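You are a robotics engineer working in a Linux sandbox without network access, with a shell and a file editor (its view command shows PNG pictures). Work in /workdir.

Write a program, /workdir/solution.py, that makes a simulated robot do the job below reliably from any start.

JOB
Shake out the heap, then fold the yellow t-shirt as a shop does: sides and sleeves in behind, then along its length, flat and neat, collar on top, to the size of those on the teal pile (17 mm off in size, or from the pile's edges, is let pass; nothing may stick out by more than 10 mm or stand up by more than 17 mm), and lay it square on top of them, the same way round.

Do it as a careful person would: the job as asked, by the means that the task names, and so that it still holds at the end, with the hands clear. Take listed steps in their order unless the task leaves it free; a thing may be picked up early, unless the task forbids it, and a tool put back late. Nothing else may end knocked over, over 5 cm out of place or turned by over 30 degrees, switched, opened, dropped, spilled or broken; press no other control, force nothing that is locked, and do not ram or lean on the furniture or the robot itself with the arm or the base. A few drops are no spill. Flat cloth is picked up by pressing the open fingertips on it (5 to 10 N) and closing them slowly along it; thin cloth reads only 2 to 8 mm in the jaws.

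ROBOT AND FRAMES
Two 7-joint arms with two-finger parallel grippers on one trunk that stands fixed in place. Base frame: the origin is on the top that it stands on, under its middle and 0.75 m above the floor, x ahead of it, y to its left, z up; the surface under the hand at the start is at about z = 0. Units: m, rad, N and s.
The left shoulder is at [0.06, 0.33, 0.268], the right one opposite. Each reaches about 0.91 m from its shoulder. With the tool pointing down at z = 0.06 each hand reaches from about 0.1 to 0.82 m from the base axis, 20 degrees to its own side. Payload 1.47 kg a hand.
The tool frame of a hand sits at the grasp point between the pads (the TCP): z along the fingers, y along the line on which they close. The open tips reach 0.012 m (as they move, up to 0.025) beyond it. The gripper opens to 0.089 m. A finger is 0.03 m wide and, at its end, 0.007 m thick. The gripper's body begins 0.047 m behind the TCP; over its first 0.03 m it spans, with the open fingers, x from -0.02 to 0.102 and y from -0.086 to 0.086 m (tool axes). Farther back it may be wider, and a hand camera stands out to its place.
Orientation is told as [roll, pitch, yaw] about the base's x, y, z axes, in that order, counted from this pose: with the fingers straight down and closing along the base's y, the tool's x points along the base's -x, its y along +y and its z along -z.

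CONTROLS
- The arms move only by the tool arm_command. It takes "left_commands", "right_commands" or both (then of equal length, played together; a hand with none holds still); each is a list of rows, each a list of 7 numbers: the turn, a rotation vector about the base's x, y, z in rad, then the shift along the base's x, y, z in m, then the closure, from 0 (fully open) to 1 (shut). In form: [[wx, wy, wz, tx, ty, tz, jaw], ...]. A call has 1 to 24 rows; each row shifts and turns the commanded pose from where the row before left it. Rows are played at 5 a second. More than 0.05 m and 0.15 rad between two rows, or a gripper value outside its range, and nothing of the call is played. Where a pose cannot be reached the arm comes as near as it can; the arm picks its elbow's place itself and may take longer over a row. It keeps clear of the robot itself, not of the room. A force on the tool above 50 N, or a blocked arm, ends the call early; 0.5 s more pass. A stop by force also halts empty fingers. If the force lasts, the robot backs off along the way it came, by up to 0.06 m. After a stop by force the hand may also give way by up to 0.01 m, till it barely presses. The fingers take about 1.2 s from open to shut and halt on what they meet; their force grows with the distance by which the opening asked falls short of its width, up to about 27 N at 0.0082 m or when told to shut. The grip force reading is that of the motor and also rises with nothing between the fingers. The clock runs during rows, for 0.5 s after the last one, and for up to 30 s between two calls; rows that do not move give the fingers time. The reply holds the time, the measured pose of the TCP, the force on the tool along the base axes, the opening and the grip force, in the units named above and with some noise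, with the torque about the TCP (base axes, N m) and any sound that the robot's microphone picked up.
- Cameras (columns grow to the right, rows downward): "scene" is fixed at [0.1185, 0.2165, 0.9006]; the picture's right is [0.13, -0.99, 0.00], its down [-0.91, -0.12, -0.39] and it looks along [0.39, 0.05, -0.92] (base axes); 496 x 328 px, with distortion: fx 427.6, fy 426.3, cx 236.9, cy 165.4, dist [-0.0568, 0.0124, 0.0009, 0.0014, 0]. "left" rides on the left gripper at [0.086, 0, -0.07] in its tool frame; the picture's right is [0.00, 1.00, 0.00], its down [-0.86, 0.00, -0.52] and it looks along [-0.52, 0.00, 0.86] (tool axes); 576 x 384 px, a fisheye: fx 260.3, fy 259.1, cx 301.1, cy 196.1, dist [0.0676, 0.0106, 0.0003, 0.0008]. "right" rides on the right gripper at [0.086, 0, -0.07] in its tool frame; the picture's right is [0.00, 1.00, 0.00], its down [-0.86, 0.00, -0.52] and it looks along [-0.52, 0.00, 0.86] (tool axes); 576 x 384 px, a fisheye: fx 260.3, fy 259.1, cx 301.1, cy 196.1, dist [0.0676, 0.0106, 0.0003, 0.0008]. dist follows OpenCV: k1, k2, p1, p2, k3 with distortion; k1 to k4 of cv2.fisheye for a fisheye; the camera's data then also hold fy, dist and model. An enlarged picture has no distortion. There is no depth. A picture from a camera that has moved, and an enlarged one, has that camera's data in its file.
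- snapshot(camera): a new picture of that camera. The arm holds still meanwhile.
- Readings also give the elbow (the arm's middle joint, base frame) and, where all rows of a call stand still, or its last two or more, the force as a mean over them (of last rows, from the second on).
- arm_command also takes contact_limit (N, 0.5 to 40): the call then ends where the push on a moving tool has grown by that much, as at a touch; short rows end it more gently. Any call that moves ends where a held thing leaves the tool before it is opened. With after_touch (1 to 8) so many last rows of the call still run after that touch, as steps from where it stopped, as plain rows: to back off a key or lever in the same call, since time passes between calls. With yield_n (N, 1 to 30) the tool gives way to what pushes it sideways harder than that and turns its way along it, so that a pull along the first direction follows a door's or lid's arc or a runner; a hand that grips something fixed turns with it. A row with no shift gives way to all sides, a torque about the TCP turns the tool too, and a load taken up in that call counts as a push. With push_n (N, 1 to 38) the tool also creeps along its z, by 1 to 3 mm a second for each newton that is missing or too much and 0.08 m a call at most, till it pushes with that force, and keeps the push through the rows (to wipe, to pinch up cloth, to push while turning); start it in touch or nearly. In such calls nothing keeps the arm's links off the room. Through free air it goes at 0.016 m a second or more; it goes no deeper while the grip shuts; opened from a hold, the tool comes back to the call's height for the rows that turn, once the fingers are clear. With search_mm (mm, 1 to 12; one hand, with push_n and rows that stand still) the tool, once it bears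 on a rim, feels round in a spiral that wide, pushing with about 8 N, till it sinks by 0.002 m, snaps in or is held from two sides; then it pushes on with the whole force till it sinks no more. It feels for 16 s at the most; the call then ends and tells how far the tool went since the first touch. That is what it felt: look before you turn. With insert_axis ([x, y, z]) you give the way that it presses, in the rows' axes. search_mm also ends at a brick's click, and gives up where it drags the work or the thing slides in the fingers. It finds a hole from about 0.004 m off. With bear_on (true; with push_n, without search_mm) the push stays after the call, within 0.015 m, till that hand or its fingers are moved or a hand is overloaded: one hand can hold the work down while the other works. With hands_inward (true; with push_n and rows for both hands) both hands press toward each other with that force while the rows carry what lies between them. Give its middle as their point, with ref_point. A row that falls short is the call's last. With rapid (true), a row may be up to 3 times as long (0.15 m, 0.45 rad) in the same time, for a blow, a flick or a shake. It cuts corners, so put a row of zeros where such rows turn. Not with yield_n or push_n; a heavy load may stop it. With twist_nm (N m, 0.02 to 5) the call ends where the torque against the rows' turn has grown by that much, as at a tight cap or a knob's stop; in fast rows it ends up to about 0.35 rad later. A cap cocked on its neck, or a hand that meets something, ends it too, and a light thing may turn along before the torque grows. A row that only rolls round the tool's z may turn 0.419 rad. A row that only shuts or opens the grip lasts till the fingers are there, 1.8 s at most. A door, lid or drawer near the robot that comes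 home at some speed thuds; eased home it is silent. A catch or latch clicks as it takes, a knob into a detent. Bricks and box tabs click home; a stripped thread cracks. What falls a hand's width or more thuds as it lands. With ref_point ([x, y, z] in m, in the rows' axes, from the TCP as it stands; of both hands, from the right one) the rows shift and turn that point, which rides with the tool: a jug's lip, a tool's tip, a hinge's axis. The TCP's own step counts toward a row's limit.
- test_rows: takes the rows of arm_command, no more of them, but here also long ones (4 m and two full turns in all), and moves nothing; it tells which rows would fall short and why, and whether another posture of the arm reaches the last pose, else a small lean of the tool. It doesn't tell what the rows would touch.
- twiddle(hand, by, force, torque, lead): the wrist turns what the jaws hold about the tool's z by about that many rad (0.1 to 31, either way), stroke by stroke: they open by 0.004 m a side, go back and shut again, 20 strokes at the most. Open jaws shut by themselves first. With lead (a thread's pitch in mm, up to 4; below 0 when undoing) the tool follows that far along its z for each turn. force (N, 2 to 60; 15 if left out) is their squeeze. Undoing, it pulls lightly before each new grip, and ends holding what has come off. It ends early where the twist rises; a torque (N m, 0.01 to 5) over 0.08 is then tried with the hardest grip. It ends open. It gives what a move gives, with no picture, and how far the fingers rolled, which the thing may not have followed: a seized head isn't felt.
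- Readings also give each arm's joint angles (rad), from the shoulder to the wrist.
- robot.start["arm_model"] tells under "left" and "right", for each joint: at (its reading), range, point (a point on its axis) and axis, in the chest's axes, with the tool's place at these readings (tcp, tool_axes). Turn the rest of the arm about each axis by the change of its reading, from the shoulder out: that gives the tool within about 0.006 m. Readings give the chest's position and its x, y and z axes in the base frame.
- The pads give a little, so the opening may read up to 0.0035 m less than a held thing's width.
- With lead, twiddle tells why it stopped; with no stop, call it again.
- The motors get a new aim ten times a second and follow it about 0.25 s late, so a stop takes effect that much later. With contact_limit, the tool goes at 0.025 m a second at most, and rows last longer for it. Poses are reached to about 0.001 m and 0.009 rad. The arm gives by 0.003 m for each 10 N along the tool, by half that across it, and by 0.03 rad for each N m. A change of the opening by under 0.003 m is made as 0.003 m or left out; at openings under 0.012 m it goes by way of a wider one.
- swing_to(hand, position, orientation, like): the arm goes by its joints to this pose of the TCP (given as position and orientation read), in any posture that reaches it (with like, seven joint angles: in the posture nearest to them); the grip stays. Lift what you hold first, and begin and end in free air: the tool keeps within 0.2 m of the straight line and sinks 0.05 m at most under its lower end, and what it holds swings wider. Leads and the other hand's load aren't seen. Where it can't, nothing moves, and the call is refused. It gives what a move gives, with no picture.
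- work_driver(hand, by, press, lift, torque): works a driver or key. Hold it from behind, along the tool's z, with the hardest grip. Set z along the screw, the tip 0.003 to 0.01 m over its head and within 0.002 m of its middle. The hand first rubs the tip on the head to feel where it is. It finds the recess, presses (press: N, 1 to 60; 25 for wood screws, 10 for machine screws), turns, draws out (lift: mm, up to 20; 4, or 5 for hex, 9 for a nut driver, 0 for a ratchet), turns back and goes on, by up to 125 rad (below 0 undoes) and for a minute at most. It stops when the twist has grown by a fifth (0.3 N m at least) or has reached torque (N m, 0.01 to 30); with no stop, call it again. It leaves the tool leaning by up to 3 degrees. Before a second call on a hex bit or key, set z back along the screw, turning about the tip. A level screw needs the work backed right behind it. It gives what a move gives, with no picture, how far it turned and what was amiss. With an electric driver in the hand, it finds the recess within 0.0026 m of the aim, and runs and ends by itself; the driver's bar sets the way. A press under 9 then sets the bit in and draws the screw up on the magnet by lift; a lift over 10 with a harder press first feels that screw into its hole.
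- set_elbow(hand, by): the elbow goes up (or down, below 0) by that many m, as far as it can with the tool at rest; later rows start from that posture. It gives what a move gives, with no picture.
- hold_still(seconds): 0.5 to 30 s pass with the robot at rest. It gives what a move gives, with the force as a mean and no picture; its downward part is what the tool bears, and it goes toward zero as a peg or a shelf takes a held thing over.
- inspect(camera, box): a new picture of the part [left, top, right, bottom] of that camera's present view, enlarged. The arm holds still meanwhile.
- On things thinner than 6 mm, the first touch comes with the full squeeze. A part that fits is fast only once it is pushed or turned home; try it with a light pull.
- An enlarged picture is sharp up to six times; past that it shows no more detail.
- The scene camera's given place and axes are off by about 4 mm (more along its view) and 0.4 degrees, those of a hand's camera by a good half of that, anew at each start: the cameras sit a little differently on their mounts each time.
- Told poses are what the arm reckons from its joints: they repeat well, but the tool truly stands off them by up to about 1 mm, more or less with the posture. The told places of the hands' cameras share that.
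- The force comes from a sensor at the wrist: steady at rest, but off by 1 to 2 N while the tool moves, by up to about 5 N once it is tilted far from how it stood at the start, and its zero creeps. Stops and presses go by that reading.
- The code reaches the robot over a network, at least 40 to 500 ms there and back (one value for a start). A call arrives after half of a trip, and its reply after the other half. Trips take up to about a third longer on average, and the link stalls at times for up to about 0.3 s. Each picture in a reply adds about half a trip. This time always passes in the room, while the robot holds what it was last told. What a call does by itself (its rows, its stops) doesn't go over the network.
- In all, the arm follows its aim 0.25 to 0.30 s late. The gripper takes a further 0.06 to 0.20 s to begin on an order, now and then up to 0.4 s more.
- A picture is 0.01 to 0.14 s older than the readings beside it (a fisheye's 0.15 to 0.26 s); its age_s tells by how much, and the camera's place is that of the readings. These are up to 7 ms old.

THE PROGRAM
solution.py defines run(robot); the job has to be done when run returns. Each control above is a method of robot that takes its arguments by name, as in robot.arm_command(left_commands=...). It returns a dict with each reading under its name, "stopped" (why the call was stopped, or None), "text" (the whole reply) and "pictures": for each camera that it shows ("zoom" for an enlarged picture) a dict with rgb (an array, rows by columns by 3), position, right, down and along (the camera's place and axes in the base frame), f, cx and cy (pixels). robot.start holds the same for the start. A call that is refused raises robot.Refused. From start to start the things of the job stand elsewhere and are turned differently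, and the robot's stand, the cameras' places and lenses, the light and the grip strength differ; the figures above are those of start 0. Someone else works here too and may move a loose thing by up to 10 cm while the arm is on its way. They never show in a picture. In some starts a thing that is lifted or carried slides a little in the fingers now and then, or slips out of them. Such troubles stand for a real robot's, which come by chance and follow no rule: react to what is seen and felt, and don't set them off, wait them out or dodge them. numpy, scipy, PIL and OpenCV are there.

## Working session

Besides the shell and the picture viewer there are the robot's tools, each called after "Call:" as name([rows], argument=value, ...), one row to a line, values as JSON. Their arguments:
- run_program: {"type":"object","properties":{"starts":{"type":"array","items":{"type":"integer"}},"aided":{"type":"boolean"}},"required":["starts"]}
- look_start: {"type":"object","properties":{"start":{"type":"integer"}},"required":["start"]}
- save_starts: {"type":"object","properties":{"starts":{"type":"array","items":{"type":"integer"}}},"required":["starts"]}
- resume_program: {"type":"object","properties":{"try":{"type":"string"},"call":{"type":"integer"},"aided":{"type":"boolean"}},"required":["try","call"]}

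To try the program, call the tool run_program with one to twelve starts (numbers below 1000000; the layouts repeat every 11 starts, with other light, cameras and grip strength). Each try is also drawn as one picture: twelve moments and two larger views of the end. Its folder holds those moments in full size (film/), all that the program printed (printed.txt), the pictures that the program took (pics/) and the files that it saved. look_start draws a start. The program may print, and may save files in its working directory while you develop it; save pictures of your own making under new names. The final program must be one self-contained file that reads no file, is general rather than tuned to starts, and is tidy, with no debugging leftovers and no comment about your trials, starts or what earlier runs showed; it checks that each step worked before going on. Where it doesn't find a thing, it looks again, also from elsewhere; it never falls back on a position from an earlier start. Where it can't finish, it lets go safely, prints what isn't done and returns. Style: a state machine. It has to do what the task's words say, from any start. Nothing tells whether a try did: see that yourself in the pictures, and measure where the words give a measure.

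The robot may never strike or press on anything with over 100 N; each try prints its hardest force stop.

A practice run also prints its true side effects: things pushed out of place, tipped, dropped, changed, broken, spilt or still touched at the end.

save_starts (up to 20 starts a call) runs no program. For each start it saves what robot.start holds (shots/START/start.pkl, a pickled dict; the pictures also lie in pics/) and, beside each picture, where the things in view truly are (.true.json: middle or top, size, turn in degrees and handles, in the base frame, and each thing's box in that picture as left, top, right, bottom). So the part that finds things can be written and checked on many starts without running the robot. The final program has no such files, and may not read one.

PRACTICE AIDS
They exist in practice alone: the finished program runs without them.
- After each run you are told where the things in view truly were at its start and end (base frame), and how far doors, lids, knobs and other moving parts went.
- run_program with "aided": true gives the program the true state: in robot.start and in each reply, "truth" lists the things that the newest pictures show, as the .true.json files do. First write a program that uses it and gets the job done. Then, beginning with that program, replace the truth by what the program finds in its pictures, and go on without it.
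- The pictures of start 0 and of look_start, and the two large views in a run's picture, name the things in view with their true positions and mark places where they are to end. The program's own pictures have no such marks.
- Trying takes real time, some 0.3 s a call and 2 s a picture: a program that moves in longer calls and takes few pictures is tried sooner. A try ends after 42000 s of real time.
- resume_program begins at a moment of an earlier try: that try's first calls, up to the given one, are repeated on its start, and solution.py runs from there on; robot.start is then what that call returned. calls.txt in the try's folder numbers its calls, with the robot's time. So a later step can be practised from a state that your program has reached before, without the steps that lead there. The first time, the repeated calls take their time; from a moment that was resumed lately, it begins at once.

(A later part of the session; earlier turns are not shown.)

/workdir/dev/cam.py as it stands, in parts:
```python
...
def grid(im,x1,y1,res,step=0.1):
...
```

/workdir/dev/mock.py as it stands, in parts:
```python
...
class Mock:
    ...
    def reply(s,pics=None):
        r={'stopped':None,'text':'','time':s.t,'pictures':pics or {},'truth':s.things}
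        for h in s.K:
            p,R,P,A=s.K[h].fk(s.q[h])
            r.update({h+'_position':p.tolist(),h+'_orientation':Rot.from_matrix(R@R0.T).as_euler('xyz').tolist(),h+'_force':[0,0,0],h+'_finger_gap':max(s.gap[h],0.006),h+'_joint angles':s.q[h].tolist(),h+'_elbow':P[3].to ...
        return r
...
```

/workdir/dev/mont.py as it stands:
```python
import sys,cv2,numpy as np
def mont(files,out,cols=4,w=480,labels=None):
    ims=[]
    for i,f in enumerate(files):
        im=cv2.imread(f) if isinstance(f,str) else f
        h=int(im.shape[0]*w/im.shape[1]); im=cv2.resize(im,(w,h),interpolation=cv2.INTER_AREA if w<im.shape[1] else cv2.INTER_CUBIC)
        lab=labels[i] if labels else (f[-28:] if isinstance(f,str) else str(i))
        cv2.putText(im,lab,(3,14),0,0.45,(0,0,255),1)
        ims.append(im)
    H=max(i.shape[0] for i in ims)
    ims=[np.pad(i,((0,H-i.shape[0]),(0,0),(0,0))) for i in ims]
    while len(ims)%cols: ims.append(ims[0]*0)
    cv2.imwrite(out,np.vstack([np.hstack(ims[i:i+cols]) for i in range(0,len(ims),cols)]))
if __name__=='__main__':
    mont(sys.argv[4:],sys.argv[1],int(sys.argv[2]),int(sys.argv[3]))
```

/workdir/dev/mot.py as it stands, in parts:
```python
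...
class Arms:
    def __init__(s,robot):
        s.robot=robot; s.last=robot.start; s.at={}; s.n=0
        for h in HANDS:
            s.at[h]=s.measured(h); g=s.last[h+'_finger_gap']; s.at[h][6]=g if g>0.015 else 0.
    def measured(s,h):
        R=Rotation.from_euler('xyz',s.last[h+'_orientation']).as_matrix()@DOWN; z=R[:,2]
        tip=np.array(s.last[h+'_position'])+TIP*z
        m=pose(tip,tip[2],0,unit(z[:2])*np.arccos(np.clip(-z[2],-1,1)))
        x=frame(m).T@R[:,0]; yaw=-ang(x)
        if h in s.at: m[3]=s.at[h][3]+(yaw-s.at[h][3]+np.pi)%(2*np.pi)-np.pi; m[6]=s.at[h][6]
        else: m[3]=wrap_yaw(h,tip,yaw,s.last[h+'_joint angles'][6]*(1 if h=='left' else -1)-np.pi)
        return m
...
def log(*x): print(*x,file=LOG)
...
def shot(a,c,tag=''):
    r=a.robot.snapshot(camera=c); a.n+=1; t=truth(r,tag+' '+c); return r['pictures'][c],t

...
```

View /workdir/view/a.png

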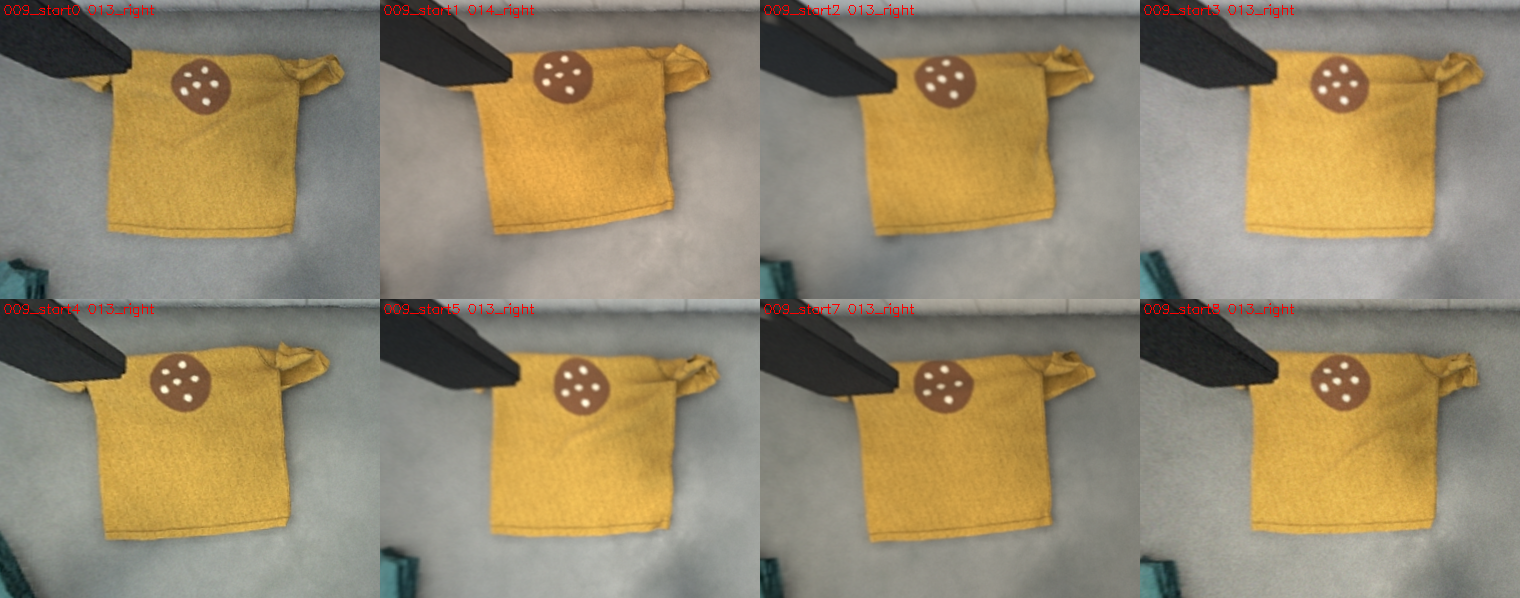

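```bash
mkdir -p /workdir/dev/parts; cd /workdir/dev/parts; cat > 0_head.py <<'E'
"""Shake out a heaped t-shirt, fold it as a shop does and lay it on the pile.

The shirt stays face up throughout, and its own weight makes the folds:

    SHAKE_OUT    take the heap by its two farthest corners, stretch, shake and lay it down
    LAY_FLAT     hang it by the hem corners and lay it out with the collar away from the robot
    FOLD_SIDES   hang it by one fold line and lay it out and back, so both sides end up behind
    FOLD_LENGTH  hang the strip by its middle and lay it down with the collar on top
    PLACE        carry the packet by its collar end and lay it on the pile
    INSPECT      measure the result against the pile

Every state looks at the shirt first, and goes back to an earlier state if the step before it
has not worked.
"""
from dataclasses import dataclass

import cv2
import numpy as np
from scipy.spatial.transform import Rotation

HANDS = ('left', 'right')
SIDES = (('left', 1), ('right', -1))
SHOULDER = {'left': np.array([0.06, 0.33, 0.268]), 'right': np.array([0.06, -0.33, 0.268])}
TABLE = (-0.04, 0.74, -0.70, 0.47)  # the part of the top that is searched: x from, to, y from, to
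WALL = 0.69                         # the arms stay short of this x, and under the shelf above it
TIP = 0.025                         # from the TCP to the shut fingertips
OPEN = 0.089


class Mishap(Exception):
    """A step has not gone as planned; the shirt has to be looked at anew."""


# ---------------------------------------------------------------- plane geometry

def norm(v):
    return np.linalg.norm(v, axis=-1)


def unit(v):
    return np.asarray(v, float) / (norm(v) + 1e-12)


def left_of(v):
    return np.array([-v[1], v[0]])


def angle(v):
    return float(np.arctan2(v[1], v[0]))


def heading(a):
    return np.array([np.cos(a), np.sin(a)])


def wrap(a, about=0.0, period=2 * np.pi):
    return about + (a - about + period / 2) % period - period / 2


@dataclass
class Axes:
    """A frame on the table; its coordinates are (along, to the left)."""
    origin: np.ndarray
    up: np.ndarray

    def local(self, points):
        return (points - self.origin) @ np.c_[self.up, left_of(self.up)]

    def point(self, along, across=0.0):
        return self.origin + along * self.up + across * left_of(self.up)


E
cat > 1_see.py <<'E'
# ---------------------------------------------------------------- pictures

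class View:
    """One picture with its camera; for a hand camera also the fingers that block its sight."""

    def __init__(self, reply, camera):
        picture = reply['pictures'][camera]
        self.rgb = np.ascontiguousarray(picture['rgb'], np.uint8)
        self.position = np.array(picture['position'], float)
        u, _, vt = np.linalg.svd(np.array([picture['right'], picture['down'], picture['along']]))
        self.axes = u @ vt
        self.focal = np.array([picture['f'], picture.get('fy', picture['f'])])
        self.centre = np.array([picture['cx'], picture['cy']])
        self.dist = np.array(picture.get('dist', np.zeros(5)), float)
        self.fisheye = picture.get('model') == 'fisheye'
        self.hand = None
        if camera in HANDS:
            self.hand = (np.array(reply[camera + '_position']), tool_axes(reply, camera),
                         reply[camera + '_finger_gap'])

    def project(self, points):
        q = (points - self.position) @ self.axes.T
        if self.fisheye:
            r = norm(q[..., :2]) + 1e-12
            theta = np.arctan2(r, q[..., 2])
            scale = theta * np.polyval([*self.dist[3::-1], 1], theta ** 2) / r
        else:
            depth = np.maximum(q[..., 2], 1e-3)
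            r2 = np.minimum((norm(q[..., :2]) / depth) ** 2, 2.0)
            scale = np.polyval([self.dist[1], self.dist[0], 1], r2) / depth
        return q[..., :2] * scale[..., None] * self.focal + self.centre

    def sees(self, points):
        pixels = self.project(points)
        height, width = self.rgb.shape[:2]
        seen = np.all((pixels > 2) & (pixels < [width - 3, height - 3]), axis=-1)
        if self.hand is None:
            return seen
        tcp, axes, gap = self.hand
        eye, ray = (self.position - tcp) @ axes, (points - self.position) @ axes
        drop = np.maximum(-ray[..., 0], 1e-6)
        depth = eye[2] + ray[..., 2] * (eye[0] - 0.018) / drop
        aside = np.abs(eye[1] + ray[..., 1] * (eye[0] + 0.018) / drop)
        between = (aside < gap / 2 - 0.008) & (depth > -0.02)
        in_lens = norm((pixels - self.centre) / self.focal) < 1.1
        return seen & in_lens & ((depth > (0.02 if gap > 0.08 else 0.031)) | between)


class Grid:
    """Square cells on a level plane; rows run along -x and columns along -y."""
    COARSE = 4

    def __init__(self, x0, x1, y0, y1, cell=0.002):
        self.corner, self.cell = np.array([x1, y1]), cell
        rows, columns = (int(span / cell / self.COARSE) + 1 for span in (x1 - x0, y1 - y0))
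        self.shape = (rows * self.COARSE, columns * self.COARSE)
        knots = np.stack(np.mgrid[:rows, :columns], -1) * self.COARSE + (self.COARSE - 1) / 2
        self.knots = self.to_table(knots)

    @classmethod
    def around(cls, centre, half, cell):
        return cls(centre[0] - half, centre[0] + half, centre[1] - half, centre[1] + half, cell)

    def to_table(self, cells):
        return self.corner - np.asarray(cells) * self.cell

    def points(self, mask):
        return self.to_table(np.argwhere(mask))

    def _spread(self, values):
        return cv2.resize(values.astype(np.float32), self.shape[::-1])

    def _plane(self, z):
        return np.dstack([self.knots, np.full(self.knots.shape[:2], z)])

    def sample(self, view, image, z):
        """The image as it would look painted on the plane at height z."""
        return cv2.remap(image, self._spread(view.project(self._plane(z))), None, cv2.INTER_LINEAR)

    def seen(self, view, z):
        return self._spread(view.sees(self._plane(z))) > 0.99


def yellowness(r, g, b):
    """Positive on the yellow cloth and on its brown print."""
    return np.minimum(((r + g) / 2 - b) / ((r + g + b) / 3 + 8) - 0.36, (r - g) / (r + g + 8) + 0.02)


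def brownness(r, g, b):
    return np.minimum(yellowness(r, g, b), (r - g) / (r + g + 8))


def tealness(r, g, b):
    return (np.minimum(g, b) - r) / ((r + g + b) / 3 + 8) - 0.3


def fuse(views, grid, z, colour):
    """The least colour score of the views that see each cell, and where any of them does."""
    score = np.full(grid.shape, np.inf, np.float32)
    for view in views:
        rgb = cv2.GaussianBlur(view.rgb.astype(np.float32), (0, 0), 0.7)
        here = grid.sample(view, colour(*cv2.split(rgb)), z)
        score = np.where(grid.seen(view, z), np.minimum(score, here), score)
    seen = np.isfinite(score)
    return np.where(seen, score, -1), seen


def disc(radius):
    return cv2.getStructuringElement(cv2.MORPH_ELLIPSE, (2 * radius + 1, 2 * radius + 1))


class Patch:
    """The largest region of a mask, with its holes filled and its outline in table coordinates."""
    STEP = 0.002

    def __init__(self, grid, contour, seen):
        self.grid = grid
        self.mask = cv2.drawContours(np.zeros(grid.shape, np.uint8), [contour], 0, 1, cv2.FILLED)
        self.area = self.mask.sum() * grid.cell ** 2
        self.centre = grid.points(self.mask).mean(0)
        grown = cv2.dilate(np.pad(self.mask, 2), disc(2)) > 0
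        self.whole = bool(np.pad(seen, 2)[grown].all())
        line = grid.to_table(contour[:, 0, ::-1])
        if np.sum(line[:, 0] * np.roll(line[:, 1], -1) - line[:, 1] * np.roll(line[:, 0], -1)) < 0:
            line = line[::-1]
        line = sum(np.roll(line, k, 0) for k in range(-1, 2)) / 3
        tangent = np.roll(line, -2, 0) - np.roll(line, 2, 0)
        line += grid.cell / 2 * tangent[:, ::-1] * [1, -1] / (norm(tangent)[:, None] + 1e-9)
        line = np.vstack([line, line[:1]])
        run = np.r_[0, np.cumsum(norm(np.diff(line, axis=0)))]
        steps = np.arange(0, run[-1], self.STEP)
        self.outline = np.c_[np.interp(steps, run, line[:, 0]), np.interp(steps, run, line[:, 1])]

    @classmethod
    def largest(cls, grid, mask, seen, least_area):
        mask = cv2.morphologyEx(mask.astype(np.uint8), cv2.MORPH_OPEN, disc(1))
        mask = cv2.morphologyEx(mask, cv2.MORPH_CLOSE, disc(1))
        contours = cv2.findContours(mask, cv2.RETR_EXTERNAL, cv2.CHAIN_APPROX_NONE)[0]
        contour = max(contours, key=cv2.contourArea, default=None)
        if contour is None or cv2.contourArea(contour) * grid.cell ** 2 < least_area:
            return None
        return cls(grid, contour, seen)

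    def corners(self, reach=0.024, least_turn=0.6):
        """Indices into the outline of its outward corners, counter-clockwise."""
        k = int(reach / self.STEP)
        before = self.outline - np.roll(self.outline, k, 0)
        after = np.roll(self.outline, -k, 0) - self.outline
        turn = np.arctan2(before[:, 0] * after[:, 1] - before[:, 1] * after[:, 0],
                          np.sum(before * after, 1))
        peak = np.max([np.roll(turn, i) for i in range(-k, k + 1)], 0)
        return np.flatnonzero((turn == peak) & (turn > least_turn))

    def between(self, start, end):
        """The outline from one index counter-clockwise to another."""
        return np.roll(self.outline, -start, 0)[:(end - start) % len(self.outline) + 1]

    def diameter(self):
        """The two points of the outline that lie farthest apart."""
        hull = cv2.convexHull(self.outline.astype(np.float32))[:, 0].astype(float)
        apart = norm(hull[:, None] - hull)
        return hull[list(np.unravel_index(apart.argmax(), apart.shape))]


def find_patch(views, grid, z, colour, least_area=0.004):
    score, seen = fuse(views, grid, z, colour)
    return Patch.largest(grid, score > 0, seen, least_area)


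def find_print(views, shirt, z):
    """The middle of the round print on the chest, or None if it does not show in full."""
    score, seen = fuse(views, shirt.grid, z, brownness)
    inside = shirt.mask > 0
    plain, deep = np.percentile(score[inside], [50, 96])
    if deep - plain < 0.04:
        return None
    spot = Patch.largest(shirt.grid, inside & (score > (plain + deep) / 2), seen, 0.004)
    if spot is None:
        return None
    radii = norm(spot.outline - spot.centre)
    return spot.centre if radii.std() < 0.2 * radii.mean() else None


def heights(views, grid, low, high, step=0.003):
    """The height of the surface in each cell: the plane on which the views' textures agree."""
    def blur(image, metres):
        return cv2.GaussianBlur(image, (0, 0), metres / grid.cell)

    textures = []
    for view in views:
        grey = np.log(view.rgb.astype(np.float32) @ np.float32([0.4, 0.5, 0.1]) + 8)
        fine = cv2.GaussianBlur(grey, (0, 0), 0.7) - cv2.GaussianBlur(grey, (0, 0), 3.0)
        textures.append(fine / np.sqrt(cv2.GaussianBlur(fine ** 2, (0, 0), 4.0) + 1e-6))
    levels = np.arange(low, high, step)
    agreement = []
    for z in levels:
        layers = [grid.sample(v, t, z) * grid.seen(v, z) for v, t in zip(views, textures)]
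        agreement.append(blur(sum(layers) ** 2 - sum(layer ** 2 for layer in layers), 0.007))
    agreement = np.array(agreement)
    best = np.clip(agreement.argmax(0), 1, len(levels) - 2)
    below, at, above = (np.take_along_axis(agreement, best[None] + k, 0)[0] for k in (-1, 0, 1))
    shift = np.clip(0.5 * (above - below) / np.maximum(2 * at - above - below, 1e-6), -1, 1)
    return cv2.medianBlur((levels[best] + step * shift).astype(np.float32), 5)


# ---------------------------------------------------------------- what the outlines show

def crossings(local, values, axis=0):
    """Where an outline is lowest and highest in one coordinate at given values of the other."""
    rows = []
    for value in values:
        near = local[np.abs(local[:, axis] - value) < 0.0025, 1 - axis]
        rows.append((near.min(), near.max()) if len(near) else (np.nan, np.nan))
    return np.array(rows)


@dataclass
class Box:
    """A folded shirt: axes in its middle that point to the collar, its size and its outline."""
    axes: Axes
    length: float
    width: float
    fill: float
    outline: np.ndarray

    def edges(self, along):
        """The right and the left edge at these places along the box."""
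        return crossings(self.outline, along)


def fit_box(patch, towards):
    """The box along the patch's side edges whose collar end lies about towards a direction."""
    turn = np.radians(cv2.minAreaRect(patch.outline.astype(np.float32))[2])
    axes = Axes(patch.centre, heading(wrap(turn, angle(towards), np.pi / 2)))
    for _ in range(3):
        local = axes.local(patch.outline)
        low, high = local[:, 0].min(), local[:, 0].max()
        along = low + (high - low) * np.linspace(0.12, 0.8, 16)
        slope, offset = np.polyfit(along - (low + high) / 2, crossings(local, along).mean(1), 1)
        axes = Axes(axes.point((low + high) / 2, offset), heading(angle(axes.up) + slope))
    local = axes.local(patch.outline)
    length, width = np.ptp(local, axis=0)
    return Box(axes, length, width, patch.area / (length * width), local)


def fit_pile(patch):
    """The box of a folded shirt; its collar is at the short side with the sloping shoulders."""
    _, size, turn = cv2.minAreaRect(patch.outline.astype(np.float32))
    lengthwise = heading(np.radians(turn + (0 if size[0] > size[1] else 90)))
    along = (patch.grid.points(patch.mask) - patch.centre) @ lengthwise
    ends = np.sum(along > along.max() - 0.015), np.sum(along < along.min() + 0.015)
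    return fit_box(patch, lengthwise if ends[0] < ends[1] else -lengthwise)


def find_hem(shirt, chest):
    """The ends of the straight edge that is the hem, left one first as seen from outside it."""
    best, least = None, np.inf
    corners = shirt.corners()
    for start in corners:
        for end in corners:
            edge = shirt.between(start, end)
            length = norm(edge[-1] - edge[0])
            if not 0.24 < length < 0.36:
                continue
            axes = Axes((edge[0] + edge[-1]) / 2, left_of(unit(edge[-1] - edge[0])))
            bend = np.abs(axes.local(edge)[:, 0]).max()
            cost = (bend / 0.012) ** 2 + ((length - 0.315) / 0.03) ** 2
            if chest is not None:
                cost += np.sum(((axes.local(chest) - [0.26, 0]) / 0.04) ** 2)
            if cost < min(least, 9):
                best, least = (edge[0], edge[-1]), cost
    return best


@dataclass
class Spread:
    """A shirt that lies open and face up: axes from the middle of its hem, and its outline."""
    axes: Axes
    outline: np.ndarray

    def ends(self, across):
        """The hem and the top edge at these places across the shirt."""
        return crossings(self.outline, across, axis=1)


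def fit_spread(shirt, chest):
    """The shirt's axes if its body lies flat from the hem to both shoulders, else None."""
    hem = find_hem(shirt, chest)
    if hem is None or chest is None:
        return None
    middle = (hem[0] + hem[1]) / 2
    axes = Axes(middle, unit(chest - middle))
    spread = Spread(axes, axes.local(shirt.outline))
    width = norm(hem[0] - hem[1])
    sides = crossings(spread.outline, np.linspace(0.03, 0.17, 8)) * [-1, 1]
    tops = spread.ends(np.linspace(-0.1, 0.1, 9))[:, 1]
    flat = width > 0.29 and np.all(np.abs(sides - width / 2) < 0.025) and np.all(tops > 1.2 * width)
    return spread if flat else None


E
cat > ../tp.py <<'E'
"""offline helpers: load the program's parts, and pictures of runs as Views"""
import json,glob,sys,cv2,numpy as np
from scipy.spatial.transform import Rotation
G={'__name__':'sol'}; sys.modules['sol']=sys.modules[__name__]
exec(''.join(open(f).read() for f in sorted(glob.glob('/workdir/dev/parts/*.py'))),G)
if 'tool_axes' not in G: G['tool_axes']=lambda r,h: Rotation.from_euler('xyz',r[h+'_orientation']).as_matrix()@np.diag([-1.,1,-1])
globals().update({k:v for k,v in G.items() if not k.startswith('__')})
def load(png,gap=0.089):
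    p=json.load(open(png[:-4]+'.json')); p['rgb']=cv2.imread(png)[...,::-1].copy(); c=png[:-4].split('_')[-1]; r={'pictures':{c:p}}
    if c in('left','right'):
        d,a,y=[np.array(p[k]) for k in('down','along','right')]; R=Rotation.from_matrix(np.c_[-0.856*d-0.517*a,y,-0.517*d+0.856*a]).as_matrix()
        r.update({c+'_position':np.array(p['position'])-R@[0.086,0,-0.07],c+'_orientation':Rotation.from_matrix(R@np.diag([-1.,1,-1])).as_euler('xyz'),c+'_finger_gap':gap})
    return View(r,c)
def paint(views,grid,z):
    s=np.zeros(grid.shape+(3,)); n=np.zeros(grid.shape+(1,))+1e-6
    for v in views:
        w=grid.seen(v,z)[...,None]; s+=grid.sample(v,v.rgb,z)*w; n+=w
    return np.ascontiguousarray((s/n).astype(np.uint8)[...,::-1])
def px(grid,p): return tuple(int(round(v)) for v in ((grid.corner-np.asarray(p)[:2])/grid.cell)[::-1])
def dots(im,grid,P,col,r=0):
    for p in np.atleast_2d(P):
        if np.isfinite(p).all(): cv2.circle(im,px(grid,p),r,col,-1 if r<3 else 1)
def runs(n): return sorted(glob.glob(f'/workdir/runs/{n}_start*'),key=lambda s:int(s.split('start')[1]))
def pics(d,c='right'): return sorted(glob.glob(d+f'/pics/*_{c}.png'))
sys.path.insert(0,'/workdir/dev')
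from mont import mont
E
cd /workdir; cat > dev/t1.py <<'E'
from tp import *
import re,time
for d in runs('009'):
    L=open(d+'/log.txt').read(); t0=time.time()
    tr=lambda tag:(lambda m:(np.array(eval(m[1])),np.array(eval(m[2]))))(re.search(r'TRUTH '+tag+r'.*?(\[\[.*?\]\]) neck (\[.*?\])',L))
    g=Grid(*TABLE); o=d.split('_')[-1]
    v=load(pics(d,'left')[1]); s=find_patch([v],g,0.004,yellowness); D=s.diameter(); C,_=tr('start'); u=unit((C[3]-C[2])[:2]); D=D if (D[1]-D[0])@u>0 else D[::-1]
    o+=' near %s far %s da %.2f'%(np.round(Axes(C[2,:2],u).local(D[0])*1e3),np.round(Axes(C[3,:2],u).local(D[1])*1e3),angle(D[1]-D[0])-angle(u))
    v=load(pics(d)[1]); p=find_patch([v],Grid.around((0.23,0.08),0.2,0.0015),0.031,tealness); b=fit_pile(p); m=re.search(r'pile \(array\((.*?)\), (?:np.float64\()?([-.\d]+)',L)
    o+=' | pile %s %.1f %.3f %.3f'%(np.round(Axes(np.array(eval(m[1])),heading(float(m[2]))).local(b.axes.origin)*1e3),np.degrees(angle(b.axes.up)-float(m[2])),b.length,b.width)
    v=load(pics(d)[2]); s=find_patch([v],g,0.004,yellowness); c=find_print([v],s,0.004); h=find_hem(s,c); C,_=tr('S1')
    o+=' | hem %s'%(None if h is None else np.round((np.array(h)-C[:2,:2]).ravel()*1e3))
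    v=load(pics(d)[4]); s=find_patch([v],g,0.004,yellowness); c=find_print([v],s,0.004); sp=fit_spread(s,c)
    o+=' | %s'%(None if sp is None else np.round(sp.ends([-0.095,-0.055,0])[:,1]*1e3))
    print(o,'%.1fs'%(time.time()-t0))
E
python3 dev/t1.py
```

```text
start0 near [ -3. -31.] far [27.  9.] da 0.17 | pile [-1.  4.] 180.8 0.223 0.182 | hem [ 298. -381.  308.  225.] | None 0.2sTraceback (most recent call last):
  File "/workdir/dev/t1.py", line 13, in <module>
    v=load(pics(d)[4]); s=find_patch([v],g,0.004,yellowness); c=find_print([v],s,0.004); sp=fit_spread(s,c)
                                                                ~~~~~~~~~~^^^^^^^^^^^^^
  File "<string>", line 244, in find_print
AttributeError: 'NoneType' object has no attribute 'grid'
```

```bash
cd /workdir; cat > dev/t2.py <<'E'
from tp import *
ims=[]
for d in runs('009')[0:5:2]:
    for c,n in(('left',1),('right',2),('right',4)):
        g=Grid(0.15,0.74,-0.6,0.05) if c=='right' else Grid(0.25,0.65,0.08,0.5,0.0013)
        v=load(pics(d,c)[n]); s=find_patch([v],g,0.004,yellowness); ch=find_print([v],s,0.004); im=paint([v],g,0.004)
        dots(im,g,s.outline,(255,0,0)); dots(im,g,s.outline[s.corners()],(0,0,255),4); dots(im,g,s.diameter(),(0,255,0),7)
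        if ch is not None: dots(im,g,ch,(0,255,0),4)
        ims.append(im)
mont([ims[i] for i in(0,3,1,4,2,5)],'view/a.png',6,260)
E
python3 dev/t2.py
```

```text
(no output)
```

View /workdir/view/a.png

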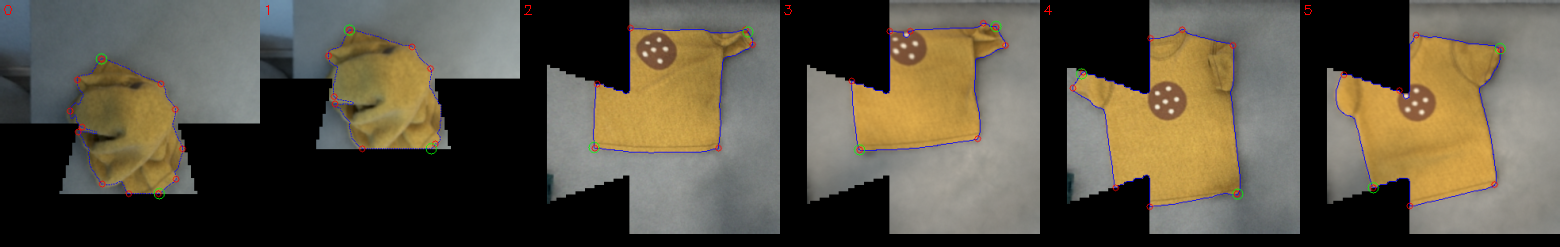

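```bash
cd /workdir; sed -i 's/    return View(r,c)/    v=View(r,c)\n    if gap is None: v.hand=None\n    return v/; s/def load(png,gap=0.089)/def load(png,gap=None)/' dev/tp.py; python3 - <<'E'
import sys; sys.path.insert(0,'dev')
from tp import *
for d in runs('009')[::2]:
    v=load(pics(d)[2]); g=Grid(0.15,0.74,-0.6,0.05); s=find_patch([v],g,0.004,yellowness); im=paint([v],g,0.004)[...,::-1].astype(float); I=cv2.erode(s.mask,disc(3))>0
    r,gg,b=im[I].T; q=(r-gg)/(r+gg+8); y=((r+gg)/2-b)/((r+gg+b)/3+8); br=q>np.percentile(q,96); out=cv2.dilate(s.mask,disc(5))==0; R,GG,B=im[out&(im.sum(-1)>150)].T
    print(d[-8:],np.round(np.percentile(q,[5,50,90,93,96,98]),3),'y plain',np.round(np.percentile(y,[2,50]),2),'y brown',np.round(np.percentile(y[br],[5,50]),2),'table',np.round(np.percentile(((R+GG)/2-B)/((R+GG+B)/3+8),[50,99]),2))
E
```

```text
9_start0 [0.101 0.111 0.124 0.137 0.17  0.181] y plain [0.42 0.69] y brown [0.44 0.47] table [-0.    0.03]
9_start2 [0.113 0.125 0.137 0.151 0.183 0.191] y plain [0.46 0.71] y brown [0.48 0.5 ] table [0.05 0.08]
9_start4 [0.099 0.107 0.121 0.138 0.165 0.171] y plain [0.45 0.71] y brown [0.46 0.49] table [0.03 0.06]
9_start7 [0.121 0.127 0.138 0.149 0.186 0.194] y plain [0.49 0.74] y brown [0.51 0.53] table [0.07 0.09]
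9_start9 [0.124 0.132 0.141 0.153 0.191 0.202] y plain [0.46 0.73] y brown [0.5  0.52] table [0.06 0.09]
_start11 [0.107 0.116 0.126 0.143 0.18  0.186] y plain [0.47 0.71] y brown [0.48 0.5 ] table [0.03 0.06]
```

```bash
cd /workdir; python3 - <<'E'
f='dev/parts/1_see.py'; s=open(f).read()
s=s.replace("""    return np.minimum(yellowness(r, g, b), (r - g) / (r + g + 8))""","""    \"\"\"The hue, from about 0.3 on the yellow cloth to twice that on its print.\"\"\"
    return (r - g) / np.maximum(r - b, 0.25 * r + 4)""")
s=s.replace("- 0.36, (r - g)","- 0.34, (r - g)")
s=s.replace("""    plain, deep = np.percentile(score[inside], [50, 96])
    if deep - plain < 0.04:
        return None
    spot = Patch.largest(shirt.grid, inside & (score > (plain + deep) / 2), seen, 0.004)
""","""    plain = np.percentile(score[inside], 40)
    spot = Patch.largest(shirt.grid, inside & (score > plain + 0.11), seen, 0.004)
""")
open(f,'w').write(s)
f='dev/t1.py'; s=open(f).read()
s=s.replace("    v=load(pics(d)[4]);","    if d[-2:] in('t1','t4'): print(o); continue\n    v=load(pics(d)[4]);").replace("t0=time.time()","t0=0").replace(",'%.1fs'%(time.time()-t0)","")
open(f,'w').write(s)
E
python3 dev/t1.py
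```

```text
start0 near [-14.   9.] far [27.  7.] da -0.01 | pile [-2.  4.] 0.6 0.223 0.182 | hem [-2. -0.  4. -3.] | [415. 435. 420.]
start1 near [-13.   5.] far [27. -0.] da -0.02 | pile [-5.  0.] 0.7 0.215 0.179 | hem [2. 3. 8. 4.]
start2 near [-16.   1.] far [27.  4.] da 0.01 | pile [-1. -1.] 0.9 0.216 0.177 | hem [ 1.  3. -8. -5.] | [396. 407. 399.]
start3 near [-14.   1.] far [27. -1.] da -0.01 | pile [ 1. -1.] 0.4 0.220 0.181 | hem [ 2.  1. -4. -1.] | [409. 428. 418.]
start4 near [-13.   9.] far [26.  3.] da -0.03 | pile [-5.  4.] 1.0 0.221 0.183 | hem [ 5.  3. -2.  2.]
start5 near [-12.   4.] far [31.  1.] da -0.01 | pile [-1.  1.] 0.7 0.214 0.177 | hem [ 0. -4.  4.  2.] | [411. 429. 418.]
start7 near [-17.   6.] far [27.  5.] da -0.00 | pile [ 0. -5.] 0.7 0.216 0.179 | hem [-5. -2. -3. -0.] | [406. 427. 413.]
start8 near [-16.   6.] far [24.  3.] da -0.01 | pile [-0.  3.] 0.7 0.217 0.178 | hem [ 3. -3. -4. -6.] | [410. 429. 416.]
start9 near [-15.   9.] far [28.  6.] da -0.01 | pile [6. 3.] 1.0 0.216 0.178 | hem [ 1. -8.  4. -4.] | [410. 431. 417.]
start10 near [-13.   4.] far [30.  4.] da 0.00 | pile [-3.  2.] 1.6 0.218 0.179 | hem [ 1. -0.  5. -0.] | [407. 417. 405.]
start11 near [-17.   6.] far [28.  1.] da -0.02 | pile [-1.  1.] 0.9 0.219 0.179 | hem [ 5. -1.  2. -1.] | [408. 430. 415.]
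start12 near [-10.  -0.] far [30. -0.] da 0.00 | pile [-3.  8.] 0.1 0.222 0.185 | hem [7. 6. 7. 4.] | None
```

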